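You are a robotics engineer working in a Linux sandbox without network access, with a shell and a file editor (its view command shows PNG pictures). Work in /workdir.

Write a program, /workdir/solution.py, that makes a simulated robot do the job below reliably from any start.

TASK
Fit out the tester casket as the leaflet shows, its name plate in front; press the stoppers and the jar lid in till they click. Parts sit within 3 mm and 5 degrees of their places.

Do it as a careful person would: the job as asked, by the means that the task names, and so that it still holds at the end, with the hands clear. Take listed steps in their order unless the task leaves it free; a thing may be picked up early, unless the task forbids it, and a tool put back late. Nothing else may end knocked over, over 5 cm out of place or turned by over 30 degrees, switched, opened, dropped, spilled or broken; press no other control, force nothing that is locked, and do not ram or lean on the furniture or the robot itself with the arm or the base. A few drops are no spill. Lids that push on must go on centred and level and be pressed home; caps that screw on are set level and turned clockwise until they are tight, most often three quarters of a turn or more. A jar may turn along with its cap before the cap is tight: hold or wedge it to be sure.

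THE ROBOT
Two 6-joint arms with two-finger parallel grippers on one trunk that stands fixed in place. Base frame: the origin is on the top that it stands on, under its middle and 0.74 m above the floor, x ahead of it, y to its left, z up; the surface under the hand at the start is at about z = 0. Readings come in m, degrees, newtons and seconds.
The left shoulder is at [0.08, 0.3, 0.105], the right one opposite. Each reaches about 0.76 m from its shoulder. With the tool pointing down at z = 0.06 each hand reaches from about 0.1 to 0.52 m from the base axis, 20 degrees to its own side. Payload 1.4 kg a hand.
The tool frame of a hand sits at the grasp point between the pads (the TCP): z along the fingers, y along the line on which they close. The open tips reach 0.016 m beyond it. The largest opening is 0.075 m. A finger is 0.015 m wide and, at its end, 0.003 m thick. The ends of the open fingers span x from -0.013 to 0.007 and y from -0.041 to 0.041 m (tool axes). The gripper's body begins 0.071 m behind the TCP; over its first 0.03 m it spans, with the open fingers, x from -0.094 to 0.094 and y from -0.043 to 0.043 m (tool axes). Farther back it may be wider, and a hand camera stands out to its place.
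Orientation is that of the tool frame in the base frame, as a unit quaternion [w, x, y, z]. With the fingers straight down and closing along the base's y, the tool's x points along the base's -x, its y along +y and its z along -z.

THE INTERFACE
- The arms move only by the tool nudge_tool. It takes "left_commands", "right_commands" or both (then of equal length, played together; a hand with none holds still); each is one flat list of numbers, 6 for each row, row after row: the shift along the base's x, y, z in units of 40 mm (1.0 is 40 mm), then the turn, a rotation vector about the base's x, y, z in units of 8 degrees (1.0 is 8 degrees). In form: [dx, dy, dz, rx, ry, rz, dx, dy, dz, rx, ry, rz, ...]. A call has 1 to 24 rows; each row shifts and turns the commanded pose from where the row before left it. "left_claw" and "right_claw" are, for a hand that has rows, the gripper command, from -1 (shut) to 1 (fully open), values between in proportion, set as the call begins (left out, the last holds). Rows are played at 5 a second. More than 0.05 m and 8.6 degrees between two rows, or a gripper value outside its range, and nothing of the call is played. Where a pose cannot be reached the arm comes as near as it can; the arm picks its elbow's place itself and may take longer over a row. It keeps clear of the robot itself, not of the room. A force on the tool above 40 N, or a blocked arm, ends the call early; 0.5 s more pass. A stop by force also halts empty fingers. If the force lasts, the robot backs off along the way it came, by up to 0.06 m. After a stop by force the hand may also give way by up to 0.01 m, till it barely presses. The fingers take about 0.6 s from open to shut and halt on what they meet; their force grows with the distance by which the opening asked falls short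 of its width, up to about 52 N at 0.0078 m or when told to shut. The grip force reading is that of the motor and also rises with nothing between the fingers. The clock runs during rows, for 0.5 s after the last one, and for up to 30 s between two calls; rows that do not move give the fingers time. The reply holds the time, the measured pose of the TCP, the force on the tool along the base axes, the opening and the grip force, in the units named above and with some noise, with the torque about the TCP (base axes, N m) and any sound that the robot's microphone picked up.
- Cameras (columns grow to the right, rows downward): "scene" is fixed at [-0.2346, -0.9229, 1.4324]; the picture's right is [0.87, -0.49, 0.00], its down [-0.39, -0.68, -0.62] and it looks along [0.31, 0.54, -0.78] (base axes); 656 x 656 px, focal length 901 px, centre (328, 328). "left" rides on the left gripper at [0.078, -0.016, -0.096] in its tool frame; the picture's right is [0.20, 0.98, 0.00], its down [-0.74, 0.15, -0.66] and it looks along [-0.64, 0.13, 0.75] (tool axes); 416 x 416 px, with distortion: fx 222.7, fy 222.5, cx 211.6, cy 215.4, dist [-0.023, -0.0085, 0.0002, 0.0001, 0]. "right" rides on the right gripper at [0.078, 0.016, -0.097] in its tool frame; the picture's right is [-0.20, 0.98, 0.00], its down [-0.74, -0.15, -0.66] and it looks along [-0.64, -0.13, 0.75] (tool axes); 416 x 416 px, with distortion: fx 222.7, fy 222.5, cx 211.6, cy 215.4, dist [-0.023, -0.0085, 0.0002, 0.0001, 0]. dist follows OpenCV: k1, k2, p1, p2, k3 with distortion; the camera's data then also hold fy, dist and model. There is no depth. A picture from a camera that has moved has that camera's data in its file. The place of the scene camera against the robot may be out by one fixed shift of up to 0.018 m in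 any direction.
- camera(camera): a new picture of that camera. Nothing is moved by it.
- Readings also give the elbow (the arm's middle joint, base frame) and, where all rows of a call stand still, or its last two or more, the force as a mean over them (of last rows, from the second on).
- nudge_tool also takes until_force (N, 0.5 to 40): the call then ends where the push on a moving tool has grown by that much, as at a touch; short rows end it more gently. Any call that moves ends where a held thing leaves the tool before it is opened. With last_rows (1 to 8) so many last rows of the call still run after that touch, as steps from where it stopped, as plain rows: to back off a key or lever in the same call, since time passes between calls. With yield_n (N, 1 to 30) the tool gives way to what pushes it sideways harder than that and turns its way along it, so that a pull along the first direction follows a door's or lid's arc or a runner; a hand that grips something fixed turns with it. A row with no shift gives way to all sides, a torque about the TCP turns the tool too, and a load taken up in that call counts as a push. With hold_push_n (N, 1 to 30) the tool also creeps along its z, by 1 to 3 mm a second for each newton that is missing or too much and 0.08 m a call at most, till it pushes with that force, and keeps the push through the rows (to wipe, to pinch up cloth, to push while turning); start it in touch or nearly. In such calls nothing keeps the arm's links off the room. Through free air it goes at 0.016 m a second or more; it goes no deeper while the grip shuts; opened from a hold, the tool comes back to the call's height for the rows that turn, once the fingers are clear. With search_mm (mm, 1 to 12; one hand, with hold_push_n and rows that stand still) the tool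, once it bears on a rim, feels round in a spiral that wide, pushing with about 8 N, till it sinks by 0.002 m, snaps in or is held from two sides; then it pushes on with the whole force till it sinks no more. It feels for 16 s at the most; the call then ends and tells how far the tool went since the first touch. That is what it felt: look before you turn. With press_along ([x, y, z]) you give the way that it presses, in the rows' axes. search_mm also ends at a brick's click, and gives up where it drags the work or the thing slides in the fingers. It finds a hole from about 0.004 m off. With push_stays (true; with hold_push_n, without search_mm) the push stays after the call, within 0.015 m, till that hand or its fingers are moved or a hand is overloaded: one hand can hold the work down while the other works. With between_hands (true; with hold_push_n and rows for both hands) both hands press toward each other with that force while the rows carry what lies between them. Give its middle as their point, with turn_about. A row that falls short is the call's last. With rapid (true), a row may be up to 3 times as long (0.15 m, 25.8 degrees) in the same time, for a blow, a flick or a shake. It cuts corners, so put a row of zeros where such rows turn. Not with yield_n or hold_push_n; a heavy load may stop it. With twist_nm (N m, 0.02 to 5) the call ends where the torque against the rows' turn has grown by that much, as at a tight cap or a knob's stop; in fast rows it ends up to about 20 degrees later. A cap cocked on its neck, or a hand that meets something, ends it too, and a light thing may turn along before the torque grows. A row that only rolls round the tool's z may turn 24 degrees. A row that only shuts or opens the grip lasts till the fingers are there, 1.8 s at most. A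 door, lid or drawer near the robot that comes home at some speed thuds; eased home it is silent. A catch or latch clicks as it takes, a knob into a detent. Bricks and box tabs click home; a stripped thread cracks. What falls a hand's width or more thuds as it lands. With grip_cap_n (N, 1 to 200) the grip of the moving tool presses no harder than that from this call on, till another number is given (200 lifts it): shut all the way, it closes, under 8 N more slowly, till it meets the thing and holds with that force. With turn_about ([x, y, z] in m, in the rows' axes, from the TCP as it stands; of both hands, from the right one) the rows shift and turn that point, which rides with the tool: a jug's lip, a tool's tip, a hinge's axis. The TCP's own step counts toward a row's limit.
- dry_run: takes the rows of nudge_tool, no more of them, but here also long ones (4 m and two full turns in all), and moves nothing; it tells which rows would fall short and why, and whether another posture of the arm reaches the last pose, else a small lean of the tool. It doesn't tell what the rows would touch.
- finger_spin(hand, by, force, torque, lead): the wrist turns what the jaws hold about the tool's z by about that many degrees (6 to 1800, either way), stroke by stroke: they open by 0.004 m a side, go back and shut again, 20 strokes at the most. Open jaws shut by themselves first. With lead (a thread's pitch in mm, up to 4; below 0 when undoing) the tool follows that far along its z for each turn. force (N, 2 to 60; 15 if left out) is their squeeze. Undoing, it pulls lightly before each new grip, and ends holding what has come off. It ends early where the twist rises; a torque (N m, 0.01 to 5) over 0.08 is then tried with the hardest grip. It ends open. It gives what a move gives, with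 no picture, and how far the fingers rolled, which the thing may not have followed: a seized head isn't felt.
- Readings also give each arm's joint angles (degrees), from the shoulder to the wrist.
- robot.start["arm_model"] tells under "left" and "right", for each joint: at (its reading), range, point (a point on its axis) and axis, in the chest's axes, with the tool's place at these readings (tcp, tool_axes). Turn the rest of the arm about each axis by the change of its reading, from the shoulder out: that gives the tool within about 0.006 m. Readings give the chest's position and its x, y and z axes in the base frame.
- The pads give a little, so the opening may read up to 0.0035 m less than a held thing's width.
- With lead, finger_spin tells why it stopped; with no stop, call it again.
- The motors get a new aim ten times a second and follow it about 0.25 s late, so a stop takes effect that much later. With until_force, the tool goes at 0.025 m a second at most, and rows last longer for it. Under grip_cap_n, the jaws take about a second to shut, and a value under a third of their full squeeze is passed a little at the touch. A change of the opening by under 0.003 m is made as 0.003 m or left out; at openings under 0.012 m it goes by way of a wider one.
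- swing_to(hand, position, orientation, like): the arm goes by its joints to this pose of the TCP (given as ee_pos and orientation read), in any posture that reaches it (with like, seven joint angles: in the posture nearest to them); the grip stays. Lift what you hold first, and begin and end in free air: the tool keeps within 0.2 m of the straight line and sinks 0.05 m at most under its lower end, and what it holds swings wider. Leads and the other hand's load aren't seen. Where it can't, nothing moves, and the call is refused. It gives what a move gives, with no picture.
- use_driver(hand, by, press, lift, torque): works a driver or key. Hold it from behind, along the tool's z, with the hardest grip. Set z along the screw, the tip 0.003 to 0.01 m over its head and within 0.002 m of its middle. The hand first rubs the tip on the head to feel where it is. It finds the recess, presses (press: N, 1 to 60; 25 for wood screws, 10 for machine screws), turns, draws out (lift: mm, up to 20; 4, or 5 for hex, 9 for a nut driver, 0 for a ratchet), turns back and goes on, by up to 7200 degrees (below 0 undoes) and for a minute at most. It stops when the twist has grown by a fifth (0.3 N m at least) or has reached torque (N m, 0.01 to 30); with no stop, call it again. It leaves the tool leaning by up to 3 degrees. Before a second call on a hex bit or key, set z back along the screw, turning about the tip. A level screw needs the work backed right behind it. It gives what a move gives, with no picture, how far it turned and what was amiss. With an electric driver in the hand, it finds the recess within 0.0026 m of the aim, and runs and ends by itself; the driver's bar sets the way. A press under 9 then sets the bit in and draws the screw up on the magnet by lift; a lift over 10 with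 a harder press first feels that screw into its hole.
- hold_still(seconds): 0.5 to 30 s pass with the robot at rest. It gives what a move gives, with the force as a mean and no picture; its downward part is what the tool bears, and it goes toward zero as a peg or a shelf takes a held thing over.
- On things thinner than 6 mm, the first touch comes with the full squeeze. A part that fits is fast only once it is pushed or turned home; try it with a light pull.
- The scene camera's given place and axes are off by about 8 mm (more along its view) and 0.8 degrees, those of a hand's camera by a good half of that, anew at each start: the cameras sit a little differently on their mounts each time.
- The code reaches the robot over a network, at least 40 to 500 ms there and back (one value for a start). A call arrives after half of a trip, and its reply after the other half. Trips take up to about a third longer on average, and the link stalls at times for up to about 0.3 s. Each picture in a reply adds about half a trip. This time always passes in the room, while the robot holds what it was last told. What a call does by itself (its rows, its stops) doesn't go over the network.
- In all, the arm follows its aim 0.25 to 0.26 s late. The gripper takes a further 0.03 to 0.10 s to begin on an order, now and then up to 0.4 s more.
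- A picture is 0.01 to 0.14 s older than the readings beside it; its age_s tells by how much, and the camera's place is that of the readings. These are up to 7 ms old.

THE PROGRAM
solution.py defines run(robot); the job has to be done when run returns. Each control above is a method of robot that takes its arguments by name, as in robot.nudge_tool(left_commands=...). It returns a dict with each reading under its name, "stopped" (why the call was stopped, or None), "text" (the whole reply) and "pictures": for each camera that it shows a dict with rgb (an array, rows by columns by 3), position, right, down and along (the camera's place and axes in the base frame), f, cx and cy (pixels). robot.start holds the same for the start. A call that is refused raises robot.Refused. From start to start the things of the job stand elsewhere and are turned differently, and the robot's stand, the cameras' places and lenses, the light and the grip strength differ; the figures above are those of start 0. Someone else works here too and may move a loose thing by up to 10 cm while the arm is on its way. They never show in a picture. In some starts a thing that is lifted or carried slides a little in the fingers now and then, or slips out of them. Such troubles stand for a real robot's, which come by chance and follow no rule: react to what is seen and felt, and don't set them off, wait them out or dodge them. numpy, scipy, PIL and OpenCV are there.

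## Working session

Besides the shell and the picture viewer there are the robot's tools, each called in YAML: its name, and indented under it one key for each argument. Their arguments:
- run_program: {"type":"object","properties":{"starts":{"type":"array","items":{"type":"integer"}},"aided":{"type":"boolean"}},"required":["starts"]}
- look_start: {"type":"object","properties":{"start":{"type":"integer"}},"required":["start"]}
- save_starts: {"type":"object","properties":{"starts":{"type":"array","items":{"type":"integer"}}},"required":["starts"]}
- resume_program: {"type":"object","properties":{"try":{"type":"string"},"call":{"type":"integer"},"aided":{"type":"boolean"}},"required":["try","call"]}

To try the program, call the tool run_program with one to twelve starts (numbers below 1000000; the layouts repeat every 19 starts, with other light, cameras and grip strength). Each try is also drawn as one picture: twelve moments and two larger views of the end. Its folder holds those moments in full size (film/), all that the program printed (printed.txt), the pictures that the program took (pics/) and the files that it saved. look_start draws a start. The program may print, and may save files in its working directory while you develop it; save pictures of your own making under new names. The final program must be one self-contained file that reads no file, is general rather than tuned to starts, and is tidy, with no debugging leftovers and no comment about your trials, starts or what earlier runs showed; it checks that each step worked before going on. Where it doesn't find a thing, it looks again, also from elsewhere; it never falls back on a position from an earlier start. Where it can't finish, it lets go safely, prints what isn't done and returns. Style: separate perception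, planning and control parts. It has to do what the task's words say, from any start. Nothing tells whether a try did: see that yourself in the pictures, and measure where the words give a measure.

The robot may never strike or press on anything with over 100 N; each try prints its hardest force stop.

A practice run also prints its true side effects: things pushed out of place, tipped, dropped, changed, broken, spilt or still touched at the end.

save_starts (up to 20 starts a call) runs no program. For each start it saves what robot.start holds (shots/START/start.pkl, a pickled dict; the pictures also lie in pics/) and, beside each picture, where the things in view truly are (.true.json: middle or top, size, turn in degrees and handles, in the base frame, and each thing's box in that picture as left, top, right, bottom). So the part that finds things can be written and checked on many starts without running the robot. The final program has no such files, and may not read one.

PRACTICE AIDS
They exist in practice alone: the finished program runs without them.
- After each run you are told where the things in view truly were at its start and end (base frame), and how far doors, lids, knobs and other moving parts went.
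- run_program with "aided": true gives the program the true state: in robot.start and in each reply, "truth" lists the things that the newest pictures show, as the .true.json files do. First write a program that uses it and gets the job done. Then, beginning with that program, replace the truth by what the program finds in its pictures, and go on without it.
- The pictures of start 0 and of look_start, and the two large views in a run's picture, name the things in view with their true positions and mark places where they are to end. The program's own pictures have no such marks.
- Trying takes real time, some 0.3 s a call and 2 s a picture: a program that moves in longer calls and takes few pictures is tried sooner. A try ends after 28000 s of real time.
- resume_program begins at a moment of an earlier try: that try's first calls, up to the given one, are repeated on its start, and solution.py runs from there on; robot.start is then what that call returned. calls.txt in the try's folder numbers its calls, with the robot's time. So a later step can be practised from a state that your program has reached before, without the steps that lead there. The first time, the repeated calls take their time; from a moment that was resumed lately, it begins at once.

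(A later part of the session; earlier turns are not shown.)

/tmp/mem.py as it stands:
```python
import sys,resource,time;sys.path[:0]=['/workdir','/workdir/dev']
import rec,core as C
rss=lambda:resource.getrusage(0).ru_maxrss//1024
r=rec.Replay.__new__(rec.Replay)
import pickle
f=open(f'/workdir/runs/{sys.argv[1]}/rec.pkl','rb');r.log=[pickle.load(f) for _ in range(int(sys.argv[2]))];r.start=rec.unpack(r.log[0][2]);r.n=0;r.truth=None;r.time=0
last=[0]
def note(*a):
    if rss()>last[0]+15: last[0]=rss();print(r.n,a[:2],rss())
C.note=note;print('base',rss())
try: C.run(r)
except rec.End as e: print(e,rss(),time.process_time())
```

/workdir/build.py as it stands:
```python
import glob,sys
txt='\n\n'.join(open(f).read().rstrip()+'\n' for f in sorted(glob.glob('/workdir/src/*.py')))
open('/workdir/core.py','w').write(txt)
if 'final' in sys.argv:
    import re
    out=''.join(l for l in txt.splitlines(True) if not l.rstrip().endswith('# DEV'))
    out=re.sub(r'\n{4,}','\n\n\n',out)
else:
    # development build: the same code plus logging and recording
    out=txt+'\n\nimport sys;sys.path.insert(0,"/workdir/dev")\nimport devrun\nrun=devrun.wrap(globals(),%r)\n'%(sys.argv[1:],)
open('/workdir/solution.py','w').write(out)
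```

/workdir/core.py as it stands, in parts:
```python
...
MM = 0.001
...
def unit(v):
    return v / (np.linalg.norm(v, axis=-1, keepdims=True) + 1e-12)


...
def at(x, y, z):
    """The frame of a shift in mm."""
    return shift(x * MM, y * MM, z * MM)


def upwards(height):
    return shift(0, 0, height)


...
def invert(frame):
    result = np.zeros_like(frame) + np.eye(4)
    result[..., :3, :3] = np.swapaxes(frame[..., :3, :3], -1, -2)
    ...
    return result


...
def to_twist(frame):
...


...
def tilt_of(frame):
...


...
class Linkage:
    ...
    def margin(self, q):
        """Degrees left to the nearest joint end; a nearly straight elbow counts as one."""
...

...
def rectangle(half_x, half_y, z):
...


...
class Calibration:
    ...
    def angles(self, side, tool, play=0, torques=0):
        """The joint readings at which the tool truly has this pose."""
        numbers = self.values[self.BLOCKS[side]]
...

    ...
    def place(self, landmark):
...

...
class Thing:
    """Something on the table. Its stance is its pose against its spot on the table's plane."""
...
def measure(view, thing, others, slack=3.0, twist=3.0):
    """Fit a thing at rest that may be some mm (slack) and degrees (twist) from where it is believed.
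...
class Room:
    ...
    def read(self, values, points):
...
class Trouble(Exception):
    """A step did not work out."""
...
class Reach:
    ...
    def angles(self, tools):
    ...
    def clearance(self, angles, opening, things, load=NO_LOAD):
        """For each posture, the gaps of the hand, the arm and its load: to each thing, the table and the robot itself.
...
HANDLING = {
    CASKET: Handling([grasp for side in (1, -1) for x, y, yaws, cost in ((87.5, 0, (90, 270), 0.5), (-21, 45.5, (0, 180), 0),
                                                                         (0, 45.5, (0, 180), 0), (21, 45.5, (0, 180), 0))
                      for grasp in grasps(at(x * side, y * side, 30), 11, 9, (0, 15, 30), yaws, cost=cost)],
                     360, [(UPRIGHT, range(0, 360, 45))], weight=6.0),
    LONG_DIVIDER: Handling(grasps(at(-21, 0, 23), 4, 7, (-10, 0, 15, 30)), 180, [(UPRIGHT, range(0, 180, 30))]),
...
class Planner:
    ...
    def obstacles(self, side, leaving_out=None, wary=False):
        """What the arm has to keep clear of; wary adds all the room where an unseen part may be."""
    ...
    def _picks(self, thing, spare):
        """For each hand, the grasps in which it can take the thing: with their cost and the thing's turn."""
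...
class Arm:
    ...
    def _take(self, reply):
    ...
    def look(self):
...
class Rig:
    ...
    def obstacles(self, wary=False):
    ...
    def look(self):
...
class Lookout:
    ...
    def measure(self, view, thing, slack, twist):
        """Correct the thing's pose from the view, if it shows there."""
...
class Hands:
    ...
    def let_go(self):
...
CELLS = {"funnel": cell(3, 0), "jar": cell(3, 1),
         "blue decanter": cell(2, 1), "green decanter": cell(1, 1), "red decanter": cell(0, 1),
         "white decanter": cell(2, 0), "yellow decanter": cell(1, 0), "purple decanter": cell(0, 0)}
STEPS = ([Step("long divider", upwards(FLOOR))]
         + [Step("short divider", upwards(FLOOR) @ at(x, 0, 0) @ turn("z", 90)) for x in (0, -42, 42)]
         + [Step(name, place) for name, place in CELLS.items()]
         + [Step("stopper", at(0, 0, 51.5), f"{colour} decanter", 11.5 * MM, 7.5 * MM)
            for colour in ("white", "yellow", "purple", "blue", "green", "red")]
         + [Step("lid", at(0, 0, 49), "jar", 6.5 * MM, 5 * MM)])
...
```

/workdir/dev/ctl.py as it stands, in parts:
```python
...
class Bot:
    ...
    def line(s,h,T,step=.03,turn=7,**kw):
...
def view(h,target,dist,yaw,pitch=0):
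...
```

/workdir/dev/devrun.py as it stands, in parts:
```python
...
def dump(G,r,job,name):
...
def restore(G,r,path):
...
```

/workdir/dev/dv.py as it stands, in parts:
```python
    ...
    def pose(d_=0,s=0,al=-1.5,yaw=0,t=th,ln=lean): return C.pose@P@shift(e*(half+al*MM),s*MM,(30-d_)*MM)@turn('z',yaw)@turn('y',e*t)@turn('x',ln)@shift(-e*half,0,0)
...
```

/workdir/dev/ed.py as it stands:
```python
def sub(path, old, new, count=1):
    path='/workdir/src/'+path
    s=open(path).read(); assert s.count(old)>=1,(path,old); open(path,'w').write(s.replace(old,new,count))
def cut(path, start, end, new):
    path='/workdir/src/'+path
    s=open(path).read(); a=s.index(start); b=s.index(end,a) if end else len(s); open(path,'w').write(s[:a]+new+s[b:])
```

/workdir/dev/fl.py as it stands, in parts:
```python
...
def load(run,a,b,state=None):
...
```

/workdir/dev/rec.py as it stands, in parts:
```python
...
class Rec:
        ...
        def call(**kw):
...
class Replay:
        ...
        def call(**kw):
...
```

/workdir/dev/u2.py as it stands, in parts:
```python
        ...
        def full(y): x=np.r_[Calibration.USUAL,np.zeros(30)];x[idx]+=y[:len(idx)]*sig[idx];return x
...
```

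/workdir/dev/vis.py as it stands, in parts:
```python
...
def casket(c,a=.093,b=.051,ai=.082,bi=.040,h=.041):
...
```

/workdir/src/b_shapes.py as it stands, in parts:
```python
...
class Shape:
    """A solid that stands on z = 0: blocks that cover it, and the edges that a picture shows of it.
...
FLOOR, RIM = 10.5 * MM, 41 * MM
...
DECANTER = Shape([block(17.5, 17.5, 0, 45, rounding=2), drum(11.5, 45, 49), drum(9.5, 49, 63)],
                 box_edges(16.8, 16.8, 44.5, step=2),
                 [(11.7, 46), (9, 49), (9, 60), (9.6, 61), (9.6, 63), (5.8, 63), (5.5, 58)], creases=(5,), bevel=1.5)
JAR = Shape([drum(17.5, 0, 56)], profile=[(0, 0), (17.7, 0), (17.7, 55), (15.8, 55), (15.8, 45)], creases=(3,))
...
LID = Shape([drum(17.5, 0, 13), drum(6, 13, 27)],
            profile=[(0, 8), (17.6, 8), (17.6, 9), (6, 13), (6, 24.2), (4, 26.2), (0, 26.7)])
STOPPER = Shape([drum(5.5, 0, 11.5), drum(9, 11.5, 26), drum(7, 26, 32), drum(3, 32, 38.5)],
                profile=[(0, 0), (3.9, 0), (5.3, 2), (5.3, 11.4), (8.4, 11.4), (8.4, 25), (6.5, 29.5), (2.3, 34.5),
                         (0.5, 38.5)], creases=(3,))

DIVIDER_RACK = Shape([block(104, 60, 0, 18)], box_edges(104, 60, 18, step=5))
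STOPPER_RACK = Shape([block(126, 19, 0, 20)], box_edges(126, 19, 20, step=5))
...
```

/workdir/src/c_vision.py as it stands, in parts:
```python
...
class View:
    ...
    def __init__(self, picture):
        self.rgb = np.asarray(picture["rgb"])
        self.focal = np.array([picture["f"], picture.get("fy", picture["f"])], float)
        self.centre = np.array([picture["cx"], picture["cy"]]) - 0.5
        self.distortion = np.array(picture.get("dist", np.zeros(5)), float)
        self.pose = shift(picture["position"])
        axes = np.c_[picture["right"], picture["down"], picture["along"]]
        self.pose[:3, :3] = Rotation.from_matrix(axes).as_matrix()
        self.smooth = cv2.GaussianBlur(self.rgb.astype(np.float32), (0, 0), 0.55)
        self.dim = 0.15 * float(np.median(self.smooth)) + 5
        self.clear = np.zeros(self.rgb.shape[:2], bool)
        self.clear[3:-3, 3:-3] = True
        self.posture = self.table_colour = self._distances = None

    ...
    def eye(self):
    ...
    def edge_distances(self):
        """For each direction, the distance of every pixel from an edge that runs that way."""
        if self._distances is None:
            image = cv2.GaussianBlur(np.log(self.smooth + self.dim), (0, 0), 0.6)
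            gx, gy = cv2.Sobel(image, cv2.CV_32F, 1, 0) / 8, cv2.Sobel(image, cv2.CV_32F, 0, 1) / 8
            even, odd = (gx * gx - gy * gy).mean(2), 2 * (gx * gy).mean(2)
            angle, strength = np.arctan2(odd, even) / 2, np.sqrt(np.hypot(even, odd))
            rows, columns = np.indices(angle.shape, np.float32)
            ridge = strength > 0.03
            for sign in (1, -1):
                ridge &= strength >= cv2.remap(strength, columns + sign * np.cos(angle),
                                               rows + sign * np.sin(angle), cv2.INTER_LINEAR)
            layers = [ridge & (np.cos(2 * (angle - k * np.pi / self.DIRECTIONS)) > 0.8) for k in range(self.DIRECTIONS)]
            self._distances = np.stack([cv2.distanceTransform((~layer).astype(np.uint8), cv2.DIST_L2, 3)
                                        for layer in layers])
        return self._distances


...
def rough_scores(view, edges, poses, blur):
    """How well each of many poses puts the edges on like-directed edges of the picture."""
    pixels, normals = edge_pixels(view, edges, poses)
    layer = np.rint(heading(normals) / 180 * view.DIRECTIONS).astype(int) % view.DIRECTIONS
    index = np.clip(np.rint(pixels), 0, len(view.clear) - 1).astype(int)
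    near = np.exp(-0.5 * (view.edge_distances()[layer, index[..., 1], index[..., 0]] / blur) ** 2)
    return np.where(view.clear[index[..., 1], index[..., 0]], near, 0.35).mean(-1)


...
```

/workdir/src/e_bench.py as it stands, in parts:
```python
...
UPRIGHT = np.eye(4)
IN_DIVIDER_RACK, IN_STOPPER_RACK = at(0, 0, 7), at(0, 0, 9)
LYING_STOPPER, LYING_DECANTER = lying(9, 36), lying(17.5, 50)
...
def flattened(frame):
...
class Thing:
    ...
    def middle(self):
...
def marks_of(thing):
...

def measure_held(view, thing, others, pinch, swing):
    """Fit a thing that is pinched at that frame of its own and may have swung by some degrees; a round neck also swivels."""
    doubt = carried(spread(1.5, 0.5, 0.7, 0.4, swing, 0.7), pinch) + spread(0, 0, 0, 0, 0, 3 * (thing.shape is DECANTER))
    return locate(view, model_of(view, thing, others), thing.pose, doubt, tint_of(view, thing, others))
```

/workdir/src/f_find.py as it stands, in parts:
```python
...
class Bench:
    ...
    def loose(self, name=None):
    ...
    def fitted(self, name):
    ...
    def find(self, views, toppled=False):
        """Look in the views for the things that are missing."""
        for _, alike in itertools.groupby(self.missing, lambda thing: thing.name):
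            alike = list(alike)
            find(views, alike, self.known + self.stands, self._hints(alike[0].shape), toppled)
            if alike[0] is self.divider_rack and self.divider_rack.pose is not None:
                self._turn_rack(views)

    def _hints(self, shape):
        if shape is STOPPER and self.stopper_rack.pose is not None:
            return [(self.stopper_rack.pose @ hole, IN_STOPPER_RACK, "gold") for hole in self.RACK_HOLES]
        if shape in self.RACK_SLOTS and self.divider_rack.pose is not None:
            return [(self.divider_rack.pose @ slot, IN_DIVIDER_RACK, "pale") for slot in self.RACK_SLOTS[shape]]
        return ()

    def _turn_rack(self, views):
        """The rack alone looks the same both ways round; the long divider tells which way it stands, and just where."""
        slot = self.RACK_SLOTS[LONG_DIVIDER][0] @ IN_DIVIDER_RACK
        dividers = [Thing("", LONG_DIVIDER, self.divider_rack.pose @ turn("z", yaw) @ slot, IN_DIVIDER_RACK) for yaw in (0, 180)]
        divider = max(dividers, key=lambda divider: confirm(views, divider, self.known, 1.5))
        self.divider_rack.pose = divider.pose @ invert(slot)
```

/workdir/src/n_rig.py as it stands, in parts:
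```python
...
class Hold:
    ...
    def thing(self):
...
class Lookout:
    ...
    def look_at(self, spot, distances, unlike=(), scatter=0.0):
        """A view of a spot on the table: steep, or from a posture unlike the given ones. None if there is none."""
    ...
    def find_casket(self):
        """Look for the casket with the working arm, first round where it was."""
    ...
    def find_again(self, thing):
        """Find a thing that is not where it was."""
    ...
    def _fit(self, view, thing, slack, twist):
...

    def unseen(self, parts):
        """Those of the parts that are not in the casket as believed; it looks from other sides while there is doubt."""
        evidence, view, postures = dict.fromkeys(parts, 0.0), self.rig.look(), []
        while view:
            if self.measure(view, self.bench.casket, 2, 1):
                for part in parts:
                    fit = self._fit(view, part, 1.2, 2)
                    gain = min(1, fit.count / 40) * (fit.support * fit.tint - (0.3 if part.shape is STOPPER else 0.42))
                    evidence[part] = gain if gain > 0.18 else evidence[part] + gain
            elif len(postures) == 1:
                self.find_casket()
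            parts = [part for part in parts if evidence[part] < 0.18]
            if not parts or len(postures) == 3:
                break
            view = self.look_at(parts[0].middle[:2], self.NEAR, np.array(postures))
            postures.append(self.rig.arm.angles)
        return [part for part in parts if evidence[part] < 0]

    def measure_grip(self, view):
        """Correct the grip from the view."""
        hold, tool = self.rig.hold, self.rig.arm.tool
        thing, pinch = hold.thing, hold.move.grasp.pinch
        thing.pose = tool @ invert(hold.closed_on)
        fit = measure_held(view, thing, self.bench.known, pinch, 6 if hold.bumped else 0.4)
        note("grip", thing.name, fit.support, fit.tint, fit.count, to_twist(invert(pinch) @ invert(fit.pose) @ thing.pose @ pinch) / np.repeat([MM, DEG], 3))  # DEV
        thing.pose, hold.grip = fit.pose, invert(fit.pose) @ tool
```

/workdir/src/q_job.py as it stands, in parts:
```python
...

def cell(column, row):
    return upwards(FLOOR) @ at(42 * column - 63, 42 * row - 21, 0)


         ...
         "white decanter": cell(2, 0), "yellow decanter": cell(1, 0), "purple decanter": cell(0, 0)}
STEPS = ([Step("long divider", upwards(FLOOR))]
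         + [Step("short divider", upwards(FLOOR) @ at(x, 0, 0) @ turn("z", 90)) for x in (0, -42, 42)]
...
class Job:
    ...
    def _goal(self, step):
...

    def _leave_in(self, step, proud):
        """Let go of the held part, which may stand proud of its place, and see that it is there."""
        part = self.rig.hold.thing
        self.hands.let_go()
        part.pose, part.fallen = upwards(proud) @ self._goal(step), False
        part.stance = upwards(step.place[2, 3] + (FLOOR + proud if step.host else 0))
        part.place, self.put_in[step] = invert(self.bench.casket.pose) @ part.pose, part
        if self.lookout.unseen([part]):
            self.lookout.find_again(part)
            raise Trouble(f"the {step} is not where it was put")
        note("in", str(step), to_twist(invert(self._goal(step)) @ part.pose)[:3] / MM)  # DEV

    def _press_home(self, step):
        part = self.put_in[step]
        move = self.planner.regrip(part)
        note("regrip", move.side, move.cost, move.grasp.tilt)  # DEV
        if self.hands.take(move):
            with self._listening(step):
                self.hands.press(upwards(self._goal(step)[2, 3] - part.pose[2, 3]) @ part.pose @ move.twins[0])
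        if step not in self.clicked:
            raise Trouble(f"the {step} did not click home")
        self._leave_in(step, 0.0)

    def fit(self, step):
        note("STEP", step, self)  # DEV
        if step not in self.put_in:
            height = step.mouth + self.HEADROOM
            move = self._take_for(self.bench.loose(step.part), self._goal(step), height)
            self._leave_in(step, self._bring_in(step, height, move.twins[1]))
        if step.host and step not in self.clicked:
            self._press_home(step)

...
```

View /workdir/v/a.png

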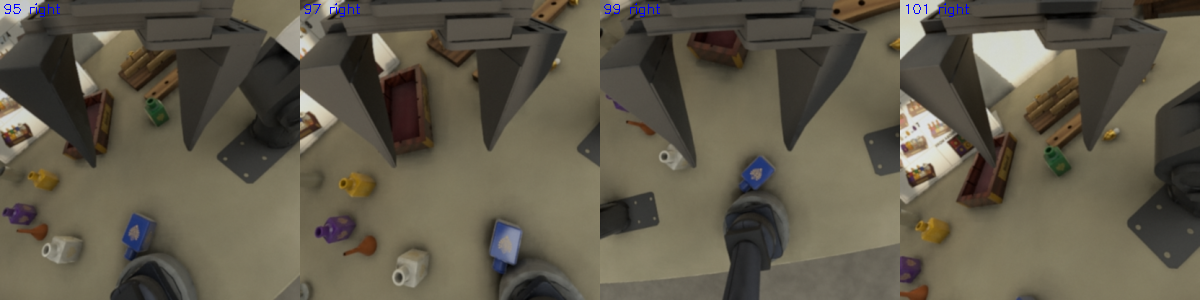

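```bash
cd /workdir; sed -n '/^920 /,/^1171 /p' runs/027_start135/log.txt | grep -vE " (fallen|find stopper) " | cut -c1-150 | head -64
```

```text
920 TROUBLE the right arm was stopped (stopped in row 6 (right hand): the held thing left the tool; the commanded pose is now the measured one)
923 LOST stopper [0.316 -0.471 0.037]
935 FOUND stopper [0.318 -0.446 0.009] [0.5 0.9 0.0] False |T [0.190 0.031 0.079] 75 1;[0.189 -0.009 0.079] -17 0
938 measure casket 0.87 0.50 197 [-0.596 0.480 0.415] [-0.111 -0.131 -0.059] |T [0.210 0.012 0.021] -90 0
938 measure funnel 0.88 0.84 93 [0.120 -0.060 -0.672] [0.013 -0.002 -0.000] |T [0.188 -0.052 0.038] -5 0
938 measure jar 0.67 0.67 127 [0.129 0.065 0.204] [0.124 0.036 -0.000] |T [0.230 -0.050 0.038] 122 0
938 measure green decanter 0.79 0.88 104 [0.097 0.189 0.052] [0.031 -0.323 -0.290] |T [0.230 0.034 0.042] 0 0
938 measure red decanter 0.61 0.74 96 [-0.170 0.262 0.539] [-0.1 0.3 1.9] |T [0.230 0.076 0.042] 0 0
938 measure stopper 0.82 0.86 33 [0.390 0.188 0.715] [-0.124 0.143 -0.000] |T [0.190 0.031 0.079] 75 1;[0.189 -0.009 0.079] -17 0
938 measure stopper 0.58 0.83 24 [0.5 -0.2 -1.1] [-0.309 0.016 0.000] |T [0.190 0.031 0.079] 75 1;[0.189 -0.009 0.079] -17 0
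938 measure stopper 0.82 0.76 44 [1.0 -0.3 -0.1] [-0.041 -0.075 0.001] |T [0.190 0.031 0.079] 75 1;[0.189 -0.009 0.079] -17 0
938 measure stopper 0.70 0.94 43 [0.006 0.436 0.107] [0.074 -0.101 0.000] |T [0.190 0.031 0.079] 75 1;[0.189 -0.009 0.079] -17 0
940 measure casket 0.87 0.50 166 [2.2 -0.4 -0.6] [-0.012 0.059 -0.131] |T [0.210 0.012 0.021] -90 0
940 measure jar 0.95 0.55 133 [-0.502 0.706 0.761] [0.101 -0.100 0.001] |T [0.230 -0.050 0.038] 122 0
940 measure red decanter 0.00 1.00 0 [-0.012 0.013 -0.022] [0.066 -0.071 -0.000] |T [0.230 0.076 0.042] 0 0
940 measure stopper 0.00 1.00 0 [-0.035 0.044 0.453] [0.032 -0.041 -0.000] |T [0.190 0.031 0.079] 75 1;[0.189 -0.009 0.079] -17 0
943 measure casket 0.87 0.50 297 [-2.2 0.6 0.2] [-0.047 0.145 -0.009] |T [0.210 0.012 0.021] -90 0
943 measure jar 0.86 0.42 145 [-0.7 0.5 1.1] [0.088 -0.203 -0.000] |T [0.230 -0.050 0.038] 122 0
943 measure red decanter 0.78 0.46 40 [-0.322 -0.008 -0.217] [0.2 -0.2 -1.1] |T [0.230 0.076 0.042] 0 0
943 measure stopper 0.81 0.82 31 [0.041 0.371 -0.073] [0.032 -0.217 -0.000] |T [0.190 0.031 0.079] 75 1;[0.189 -0.009 0.079] -17 0
945 measure casket 0.81 0.50 279 [0.1 -1.0 -0.1] [0.124 -0.429 0.176] |T [0.210 0.012 0.021] -90 0
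945 measure jar 0.77 0.09 140 [1.4 0.2 -0.3] [-0.328 0.316 0.006] |T [0.230 -0.050 0.038] 122 0
945 measure red decanter 0.00 1.00 0 [0.033 -0.073 0.416] [-0.181 0.400 -0.001] |T [0.230 0.076 0.042] 0 0
945 LOST jar [0.230 -0.050 0.011]
1011 find jar [0.380 0.567] 0.00 0.58 0.00
1011 find jar [0.119 0.276] 0.00 0.46 0.00
1011 find jar [0.470 0.564] 0.00 0.37 0.00
1011 find jar [0.104 0.573] 0.00 0.32 0.00
1063 find jar [0.410 0.549] 0.00 0.38 0.00
1063 find jar [0.446 0.611] 0.00 0.34 0.54
1063 find jar [0.350 0.603] 0.00 0.32 0.00
1063 find jar [0.194 0.579] 0.00 0.32 0.00
1063 FOUND jar False False False |T [0.230 -0.050 0.038] 122 0
1063 LOST red decanter [0.229 0.075 0.010]
1083 FOUND red decanter [0.231 0.073 0.042] [0.0 0.0 1.0] True |T [0.230 0.076 0.042] 0 0
1083 STEP jar (t 2114 cpu 258)
1113 find jar [0.470 0.591] 0.00 0.47 0.00
1113 find jar [0.122 0.585] 0.00 0.36 0.00
1113 find jar [0.407 0.594] 0.00 0.34 0.00
1113 find jar [0.224 0.582] 0.00 0.32 0.00
1163 find jar [0.116 0.276] 0.00 0.44 0.00
1163 find jar [0.293 0.576] 0.00 0.40 0.00
1163 find jar [0.275 0.576] 0.00 0.35 0.00
1163 find jar [0.203 0.576] 0.00 0.32 0.00
```

```bash
cd /workdir
ls runs/027_start136/state*; cat > /tmp/w.py <<'E'
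import sys;sys.path[:0]=['/workdir','/workdir/dev']
from fl import *
job,views,truth=load('027_start136',351,351,345);P=job.planner;th=[p for p in job.bench.parts if p.name=='blue decanter'][0];print(th.pose,th.fallen)
for fallen in (False,True):
  th.fallen=fallen
  for sp in P.SPARES:
    pk=P._picks(th,sp);print(fallen,sp,{s:[(round(g.tilt),g.width,round(c,1)) for g,c,t in f] for s,f in pk.items()})
H=C.HANDLING[C.DECANTER];ob=P.obstacles('right',th);names=[o.name or 'room%d'%i for i,o in enumerate(ob)]+['table','own','readpole']
for side in C.SIDES:
 for g in H.grasps:
  for tw in H.twins:
    T=th.pose@tw@g.tool;tilt=180-C.tilt_of(T)
    if tilt<55 and abs(T[2,1])<.5:
        R=P.reaches[side];q=R.angles(T[None]);m=R.linkage.margin(q)[0]
        if m>0:
            c=R.clearance(q,g.width+.007,P.obstacles(side,th))[0]
            if c.min()>-.012: print(side,round(g.tilt),g.width,'tilt %.0f margin %.0f'%(tilt,m),[(names[i],round(c[i]*1000)) for i in np.argsort(c)[:2]])
E
python3 /tmp/w.py
```

```text
runs/027_start136/state0073.pkl
runs/027_start136/state0101.pkl
runs/027_start136/state0149.pkl
runs/027_start136/state0182.pkl
runs/027_start136/state0216.pkl
runs/027_start136/state0247.pkl
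runs/027_start136/state0281.pkl
runs/027_start136/state0307.pkl
runs/027_start136/state0339.pkl
runs/027_start136/state0356.pkl
runs/027_start136/state0373.pkl
runs/027_start136/state0388.pkl
runs/027_start136/state0405.pkl
runs/027_start136/state0422.pkl
runs/027_start136/state0437.pkl
runs/027_start136/state0452.pkl
runs/027_start136/state0467.pkl
runs/027_start136/state0484.pkl
runs/027_start136/state0499.pkl
runs/027_start136/state0516.pkl
[[ 0.    0.86 -0.51  0.09]
 [-0.    0.51  0.86 -0.05]
 [ 1.    0.    0.    0.02]
 [ 0.    0.    0.    1.  ]] False
False 0.013000000000000001 {}
False 0.007 {}
True 0.013000000000000001 {}
True 0.007 {}
right 135 0.035 tilt 45 margin 26 [('room22', -3), ('table', 12)]
```

```bash
cd /workdir; python3 - <<'E'
import sys;sys.path.insert(0,'/workdir/dev')
from ed import sub,cut
sub('c_vision.py','''        """For each direction, the distance of every pixel from an edge that runs that way."""''','''        """For each direction, the distance of every pixel from an edge that runs that way, in eighths of a pixel."""''')
sub('c_vision.py','''            self._distances = np.stack([cv2.distanceTransform((~layer).astype(np.uint8), cv2.DIST_L2, 3)
                                        for layer in layers])''','''            distances = np.stack([cv2.distanceTransform((~layer).astype(np.uint8), cv2.DIST_L2, 3) for layer in layers])
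            self._distances = np.minimum(8 * distances + 0.5, 255).astype(np.uint8)''')
sub('c_vision.py','''    near = np.exp(-0.5 * (view.edge_distances()[layer, index[..., 1], index[..., 0]] / blur) ** 2)''','''    near = np.exp(-0.5 * (np.arange(256) / (8 * blur)) ** 2)[view.edge_distances()[layer, index[..., 1], index[..., 0]]]''')
sub('c_vision.py','''        self.rgb = np.asarray(picture["rgb"])
''','''        self.rgb = np.asarray(picture["rgb"])  # DEV
''')
sub('c_vision.py','cv2.GaussianBlur(self.rgb.astype(np.float32), (0, 0), 0.55)','cv2.GaussianBlur(np.asarray(picture["rgb"], np.float32), (0, 0), 0.55)')
sub('c_vision.py','np.zeros(self.rgb.shape[:2], bool)','np.zeros(self.smooth.shape[:2], bool)')
E
python3 build.py; python3 /tmp/mem.py 027_start129 74 | tail -1; cat > dev/pres.py <<'E'
"""present/absent fits of the parts in the casket -> /tmp/pres.pkl"""
import sys,os,glob,pickle;sys.path[:0]=['/workdir','/workdir/dev']
import numpy as np,rec,devrun,core as C,multiprocessing as mp
def one(run):
    L=[l.split(' ',1) for l in open(f'/workdir/runs/{run}/log.txt').read().splitlines() if l[:1].isdigit()];L=[(int(a),b) for a,b in L]
    stop=min([n for n,l in L if l.startswith('LOST') and abs(float(l.split('[')[1].split()[0])-.21)<.04 and abs(float(l.split('[')[1].split()[1]))<.1 and n>300]+[9999])
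    grips={n for n,l in L if l.startswith('grip')};ns=sorted({n for n,l in L if l.startswith('measure casket') and n<=stop}-grips)
    start={};done={}
    for s in C.STEPS[4:]:
        start[s]=min([n for n,l in L if l.startswith(f'STEP {s} (')]+[9999]);done[s]=min([n for n,l in L if l.startswith(f'in {s} [')]+[9999])
    ns=[n for n in ns if n>=start[C.STEPS[4]]][::2];r=rec.Replay(run);out=[];states=sorted(glob.glob(f'/workdir/runs/{run}/state*.pkl'))
    for n in ns:
        job,_=devrun.restore(vars(C),r,[p for p in states if int(p[-8:-4])<=n][-1].split('/runs/')[1]);b=job.bench;arm=job.rig.arms[r.log[n][1]['camera']];arm.force=0
        for i in range(n-8,n):
            if r.log[i][0]!='camera': arm._take(r.log[i][2])
        r.n=n-1;v=arm.look();cas=b.casket;parts={}
        for s in C.STEPS[4:]:
            pl=(C.CELLS[s.host] if s.host else np.eye(4))@s.place;have=[p for p in b.parts if p.place is not None and p.name==s.part and np.linalg.norm((p.place-pl)[:3,3])<.01]
            parts[s]=have[0] if have else C.Thing(s.part,next(p.shape for p in b.parts if p.name==s.part),cas.pose@pl,C.upwards(pl[2,3]),pl)
        others=[t for t in b.known if (t.place is not None and 'divider' in t.name) or t is cas]+[parts[s] for s in parts if done[s]<=n]
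        f=C.measure(v,cas,others,2,1)
        if not f.holds: continue
        for t in others+list(parts.values()): t.pose=f.pose if t is cas else f.pose@t.place
        for s,p in parts.items():
            host=next((h for h in parts if h.part==s.host),None);cover=next((h for h in parts if h.host==s.part),None)
            if start[s]<n<done[s] or (host and done[host]>n) or (cover and start[cover]<n<done[cover]): continue
            g=C.measure(v,p,others,1.2,2);out.append((run,n,p.name,done[s]<=n,bool(cover and done[cover]<=n),g.support,g.tint,g.count,C.unit(v.eye-p.middle)[2],g.surprise))
    return out
if __name__=='__main__':
    runs=[d.split('/')[-1] for a in sys.argv[1:] for d in sorted(glob.glob(f'/workdir/runs/{a}*'))]
    with mp.Pool(2) as p: R=sum(p.map(one,runs,1),[])
    pickle.dump(R,open('/tmp/pres.pkl','wb'));print(len(R))
E
export OMP_NUM_THREADS=1 OPENBLAS_NUM_THREADS=1; time python3 dev/pres.py 027_start13[015] 027_start129 026_start11[1234678] 026_start128 025_start10[1-8] 025_start110
```

```text
end of record 294 34.537601325
3381
real	2m41.327s
user	5m6.398s
sys	0m3.429s
```

```bash
cd /workdir; cat > /tmp/p2.py <<'E'
import pickle,numpy as np,cv2
np.set_printoptions(precision=2,suppress=True,linewidth=200)
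R=pickle.load(open('/tmp/pres.pkl','rb'));kinds=['decanter','yellow','white','jar','funnel','stopper','lid'];ims=[]
kind=lambda n:'yellow' if 'yellow' in n else 'white' if 'white' in n else n.split()[-1]
for k in kinds:
    im=np.full((280,280,3),255,np.uint8)
    for r in R:
        if kind(r[2])==k and r[7]>=15 and not r[4]:
            cv2.circle(im,(int(10+260*r[5]),int(270-260*r[6])),2 if r[7]>=40 else 1,(0,160,0) if r[3] else (0,0,255),-1)
    for t in (.25,.5,.75): cv2.line(im,(int(10+260*t),0),(int(10+260*t),279),(200,200,200));cv2.line(im,(0,int(270-260*t)),(279,int(270-260*t)),(200,200,200))
    cv2.rectangle(im,(0,0),(279,279),0);cv2.putText(im,k+' (x support, y tint)',(3,13),0,.45,0,1);ims.append(im)
ims.append(ims[0]*0);cv2.imwrite('/workdir/v/a.png',np.vstack([np.hstack(ims[:4]),np.hstack(ims[4:])]))
E
rm -f v/a.png; python3 /tmp/p2.py
```

```text
(no output)
```

View /workdir/v/a.png

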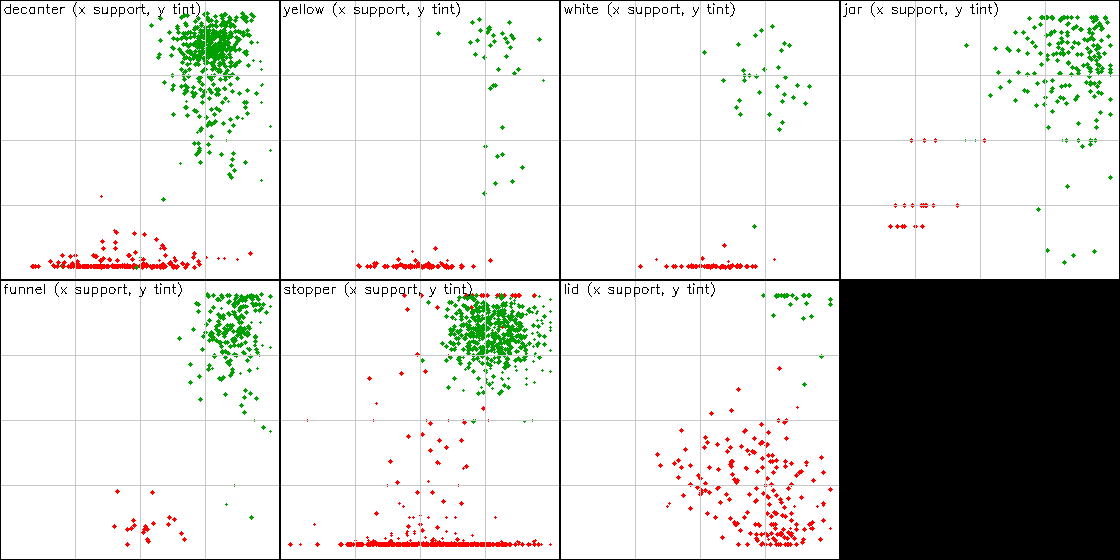

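```bash
cd /workdir; cat dev/mc.py; python3 - <<'E'
import sys;sys.path.insert(0,'/workdir/dev')
from ed import sub,cut
sub('e_bench.py','''def measure_held(''','''def presence(part, fit):
    """Above 0 if a fit shows the part in the casket, below 0 if its empty place. The jar is as dark as that, so its edges tell."""
    least_tint = {DECANTER: 0.2, STOPPER: 0.5, LID: 0.72}.get(part.shape, 0.35)
    return min(1, fit.count / 40) * (fit.support - 0.55 if part.shape is JAR else fit.tint - least_tint)


def measure_held(''')
cut('n_rig.py','    def unseen(','    def measure_grip(','''    def unseen(self, parts):
        """Those of the parts that are not in the casket as believed; it looks from other places while there is doubt."""
        evidence, view = dict.fromkeys(parts, 0.0), self.rig.look()
        for looks in range(1, 5):
            if view and self.measure(view, self.bench.casket, 2, 1):
                for part in parts:
                    gain = presence(part, self._fit(view, part, 1.2, 2))
                    evidence[part] = gain if gain > 0.15 else evidence[part] + gain
            elif looks == 2:
                self.find_casket()
            parts = [part for part in parts if evidence[part] < 0.15]
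            if not parts or looks == 4:
                break
            view = self.look_at(parts[looks % len(parts)].middle[:2], self.NEAR, scatter=4 * looks)
        return [part for part in parts if evidence[part] < -0.1]

''')
cut('q_job.py','def cell(column','STEPS = (','')
sub('b_shapes.py','''DIVIDER_RACK = Shape(''','''CELLS = {name: upwards(FLOOR) @ at(x, y, 0) for name, x, y in (
    ("funnel", 63, -21), ("jar", 63, 21), ("blue decanter", 21, 21), ("green decanter", -21, 21), ("red decanter", -63, 21),
    ("white decanter", 21, -21), ("yellow decanter", -21, -21), ("purple decanter", -63, -21))}

DIVIDER_RACK = Shape(''')
sub('f_find.py','self._hints(alike[0].shape)','self._hints(alike[0])')
cut('f_find.py','    def _hints(self','    def _turn_rack','''    def _hints(self, thing):
        """Places that are made for the thing: spot, stance, and the paint that would show there."""
        if thing.shape is STOPPER and self.stopper_rack.pose is not None:
            return [(self.stopper_rack.pose @ hole, IN_STOPPER_RACK, "gold") for hole in self.RACK_HOLES]
        if thing.shape in self.RACK_SLOTS and self.divider_rack.pose is not None:
            return [(self.divider_rack.pose @ slot, IN_DIVIDER_RACK, "pale") for slot in self.RACK_SLOTS[thing.shape]]
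        if thing.name in CELLS and self.fitted("long divider"):
            return [(flattened(self.casket.pose @ CELLS[thing.name]), IN_CASKET, marks_of(thing)[0][0])]
        return ()

''')
sub('e_bench.py','IN_DIVIDER_RACK, IN_STOPPER_RACK = at(0, 0, 7), at(0, 0, 9)','IN_DIVIDER_RACK, IN_STOPPER_RACK, IN_CASKET = at(0, 0, 7), at(0, 0, 9), upwards(FLOOR)')
cut('q_job.py','    def _leave_in(','    def _press_home','''    def _count_in(self, step, part, proud=0.0):
        part.pose, part.fallen = upwards(proud) @ self._goal(step), False
        part.stance = upwards(step.place[2, 3] + (FLOOR + proud if step.host else 0))
        part.place, self.put_in[step] = invert(self.bench.casket.pose) @ part.pose, part

    def _leave_in(self, step, proud):
        """Let go of the held part, which may stand proud of its place, and see that it is there."""
        part = self.rig.hold.thing
        self.hands.let_go()
        self._count_in(step, part, proud)
        if self.lookout.unseen([part]):
            self.lookout.find_again(part)
            raise Trouble(f"the {step} is not where it was put")
        note("in", str(step), to_twist(invert(self._goal(step)) @ part.pose)[:3] / MM)  # DEV

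''')
sub('q_job.py','''        if step not in self.put_in:
            height =''','''        for part in self.bench.loose(step.part) if step.part in CELLS else ():
            if part.pose is not None and np.linalg.norm((part.pose - self._goal(step))[:3, 3]) < 4 * MM and tilt_of(part.pose) < 6:
                self._count_in(step, part)
        if step not in self.put_in:
            height =''')
E
python3 build.py; sed -n '/^595 /,/^680 /p' runs/027_start131/log.txt | grep -vE " (fallen|find) " | cut -c1-150 | head -50
```

```text
"""mc.py name stance [n] : can the planner bring a part that lies at random spots to its goal"""
import sys,glob,time;sys.path[:0]=['/workdir','/workdir/dev']
import numpy as np,devrun,core as C
from core import at,turn
class R: pass
def rest(shape,tilt):
    p=turn('y',tilt)@C.shift(-shape.middle);return C.upwards(-C.apply(p,C.hull_of(shape))[:,2].min())@p
name,tilt=sys.argv[1],float(sys.argv[2]);n=int(sys.argv[3]);rng=np.random.default_rng(1);res=[];t0=time.time()
runs=['022_start9','022_start10','022_start11','022_start12','023_start17','021_start7']
for k in range(n):
    run=runs[k%6]
    L=[l for l in open(f'/workdir/runs/{run}/log.txt') if ' STEP ' in l and l.split(' STEP ')[1].startswith(name)][0]
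    job,_=devrun.restore(vars(C),R(),'%s/state%04d.pkl'%(run,int(L.split()[0])))
    step=next(s for s in C.STEPS if str(s).startswith(name));th=job.bench.loose(step.part)[0];goal=job._goal(step)
    while True:
        spot=C.on_table(rng.uniform(.1,.45),rng.uniform(-.35,.35),rng.uniform(0,360));th.stance=rest(th.shape,tilt);th.pose=spot@th.stance;th.fallen=True
        if min(C.footprint_gap(th,o) for o in job.bench.besides(th)+job.bench.stands)>.004: break
    seq=[];xy=th.middle[:2].round(2)
    try:
        for i in range(6):
            m=job.planner.plan(th,goal,step.mouth+.02,i>0);seq.append('%d/%s'%(m.grasp.tilt,'G' if m.stance is None else '%d'%C.tilt_of(m.stance)))
            if m.stance is None: break
            th.stance,th.fallen=C.settled(m.stance),False;th.pose=m.end@C.invert(m.stance)@th.stance
    except C.Stuck: seq.append('STUCK')
    res.append(seq[-1].endswith('G'));print(xy,' '.join(seq),end=' | ')
print('\n==',name,tilt,sum(res),'of',n,'%.0fs'%(time.time()-t0))
595 TROUBLE the left arm was stopped (stopped in row 12 (left hand): the held thing left the tool; the commanded pose is now the measured one)
595 TROUBLE the left arm was stopped (stopped in row 12 (left hand): the held thing left the tool; the commanded pose is now the measured one)
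598 LOST purple decanter [0.238 0.154 0.057]
607 FOUND purple decanter [0.194 0.218 0.018] [-0.6 0.8 0.0] False |T [0.194 0.218 0.018] 139 90
610 measure casket 0.93 0.50 193 [-1.0 -0.3 0.2] [-0.095 -0.270 -0.286] |T [0.207 0.008 0.021] -90 0
610 measure funnel 0.91 0.81 92 [-0.065 0.001 -0.034] [-0.059 0.046 0.001] |T [0.186 -0.054 0.038] 64 0
610 measure jar 0.92 0.86 171 [0.107 0.174 0.072] [0.174 0.089 -0.000] |T [0.227 -0.055 0.038] 24 0
610 measure blue decanter 0.76 0.90 119 [0.131 0.314 -0.031] [0.000 0.138 -0.189] |T [0.228 -0.013 0.042] 88 0
610 measure green decanter 0.66 0.90 124 [-0.244 0.346 -0.335] [0.059 0.286 -0.470] |T [0.227 0.031 0.042] -91 0
610 measure red decanter 0.71 0.82 84 [0.5 0.8 0.7] [0.034 0.067 -0.000] |T [0.227 0.072 0.042] -90 0
610 measure white decanter 0.70 0.70 123 [-0.1 0.5 0.9] [-0.4 0.6 1.2] |T [0.185 -0.012 0.042] 91 0
610 measure yellow decanter 0.63 0.91 141 [0.360 -0.080 0.534] [-0.151 0.419 -0.767] |T [0.185 0.031 0.042] -90 0
612 measure casket 0.83 0.50 181 [0.8 0.7 -0.2] [-0.063 0.108 0.188] |T [0.207 0.008 0.021] -90 0
612 measure green decanter 0.76 0.97 125 [-0.636 0.777 0.513] [-0.2 0.1 1.5] |T [0.227 0.031 0.042] -91 0
612 measure red decanter 0.76 0.85 157 [0.483 -0.370 0.166] [0.464 -0.122 0.242] |T [0.227 0.072 0.042] -90 0
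612 measure white decanter 0.59 0.73 125 [0.655 -0.378 -0.267] [0.4 -0.3 3.9] |T [0.185 -0.012 0.042] 91 0
612 measure yellow decanter 0.71 0.89 125 [0.290 -0.037 0.363] [0.281 -0.007 -0.524] |T [0.185 0.031 0.042] -90 0
615 measure casket 0.88 0.50 263 [-1.0 0.6 0.2] [-0.297 0.108 0.099] |T [0.207 0.008 0.021] -90 0
615 measure white decanter 0.73 0.34 120 [-0.293 -0.063 -0.669] [0.186 -0.092 -0.722] |T [0.185 -0.012 0.042] 91 0
617 measure casket 0.87 0.50 150 [0.9 -0.9 -0.5] [0.144 -0.007 -0.274] |T [0.207 0.008 0.021] -90 0
617 measure white decanter 0.77 0.23 90 [0.308 0.157 0.324] [-0.2 -0.1 1.6] |T [0.185 -0.012 0.042] 91 0
617 LOST white decanter [0.186 -0.011 0.010]
637 FOUND white decanter [0.188 -0.011 0.042] [0.0 0.0 1.0] True |T [0.185 -0.012 0.042] 91 0
637 STEP white decanter (t 1481 cpu 138)
637 plan white decanter right 2.46 False tilt 0.00 0.00 [0.188 -0.011] [0.340 0.015]
641 measure white decanter 0.77 0.85 133 [-3.7 1.1 0.8] [-0.7 -1.0 1.6] |T [0.185 -0.012 0.042] 91 0
645 measure white decanter 0.83 0.72 147 [0.575 -0.553 -0.082] [0.329 0.441 0.076] |T [0.185 -0.012 0.042] 91 0
651 took white decanter [0.2 -1.5 0.8 0.2 0.0 0.0]
652 width 17.80
653 TROUBLE no clear way for the right arm
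659 grip white decanter 0.85 0.60 125 [1.0 -0.7 -0.0 0.1 0.2 -1.0] |T [0.101 0.042 0.057] 59 1
661 set down white decanter [-1.4 -1.1 0.4]
668 measure casket 0.94 0.50 206 [-0.106 -0.150 0.290] [0.147 -0.152 -0.046] |T [0.207 0.008 0.021] -90 0
668 measure funnel 0.78 0.81 93 [0.052 -0.032 0.152] [0.213 0.073 0.000] |T [0.186 -0.054 0.038] 64 0
668 measure jar 0.83 0.97 165 [-0.014 0.031 0.530] [0.068 -0.088 0.000] |T [0.227 -0.055 0.038] 24 0
668 measure blue decanter 0.83 0.90 126 [-0.076 0.336 0.222] [0.082 -0.020 -0.132] |T [0.228 -0.013 0.042] 88 0
668 measure green decanter 0.83 0.85 110 [0.126 -0.419 0.254] [0.2 -0.2 -2.0] |T [0.227 0.031 0.042] -91 0
668 measure red decanter 0.73 0.80 98 [-1.2 -0.5 0.2] [-0.136 0.163 0.506] |T [0.227 0.072 0.042] -90 0
668 measure yellow decanter 0.80 0.96 109 [-0.315 -0.139 0.005] [-0.2 -0.2 1.7] |T [0.185 0.031 0.042] -90 0
670 measure casket 0.90 0.50 223 [-0.346 0.383 0.164] [0.070 0.061 0.159] |T [0.207 0.008 0.021] -90 0
670 measure red decanter 0.77 0.89 125 [0.229 0.568 -0.191] [-0.2 -0.1 -2.7] |T [0.227 0.072 0.042] -90 0
670 STEP white decanter (t 1562 cpu 143)
670 plan white decanter right 1.29 True tilt 15.00 0.00 [0.099 0.044] [0.186 -0.012]
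672 measure white decanter 0.70 0.88 125 [-1.5 -1.7 0.5] [0.355 0.010 0.352] |T [0.098 0.042 0.032] 61 0
676 measure white decanter 0.71 0.79 140 [1.1 2.2 0.5] [-0.081 -0.265 -0.690] |T [0.098 0.042 0.032] 61 0
679 took white decanter [-0.1 -0.2 0.1 -0.1 -0.1 -0.0]
680 width 17.80
```

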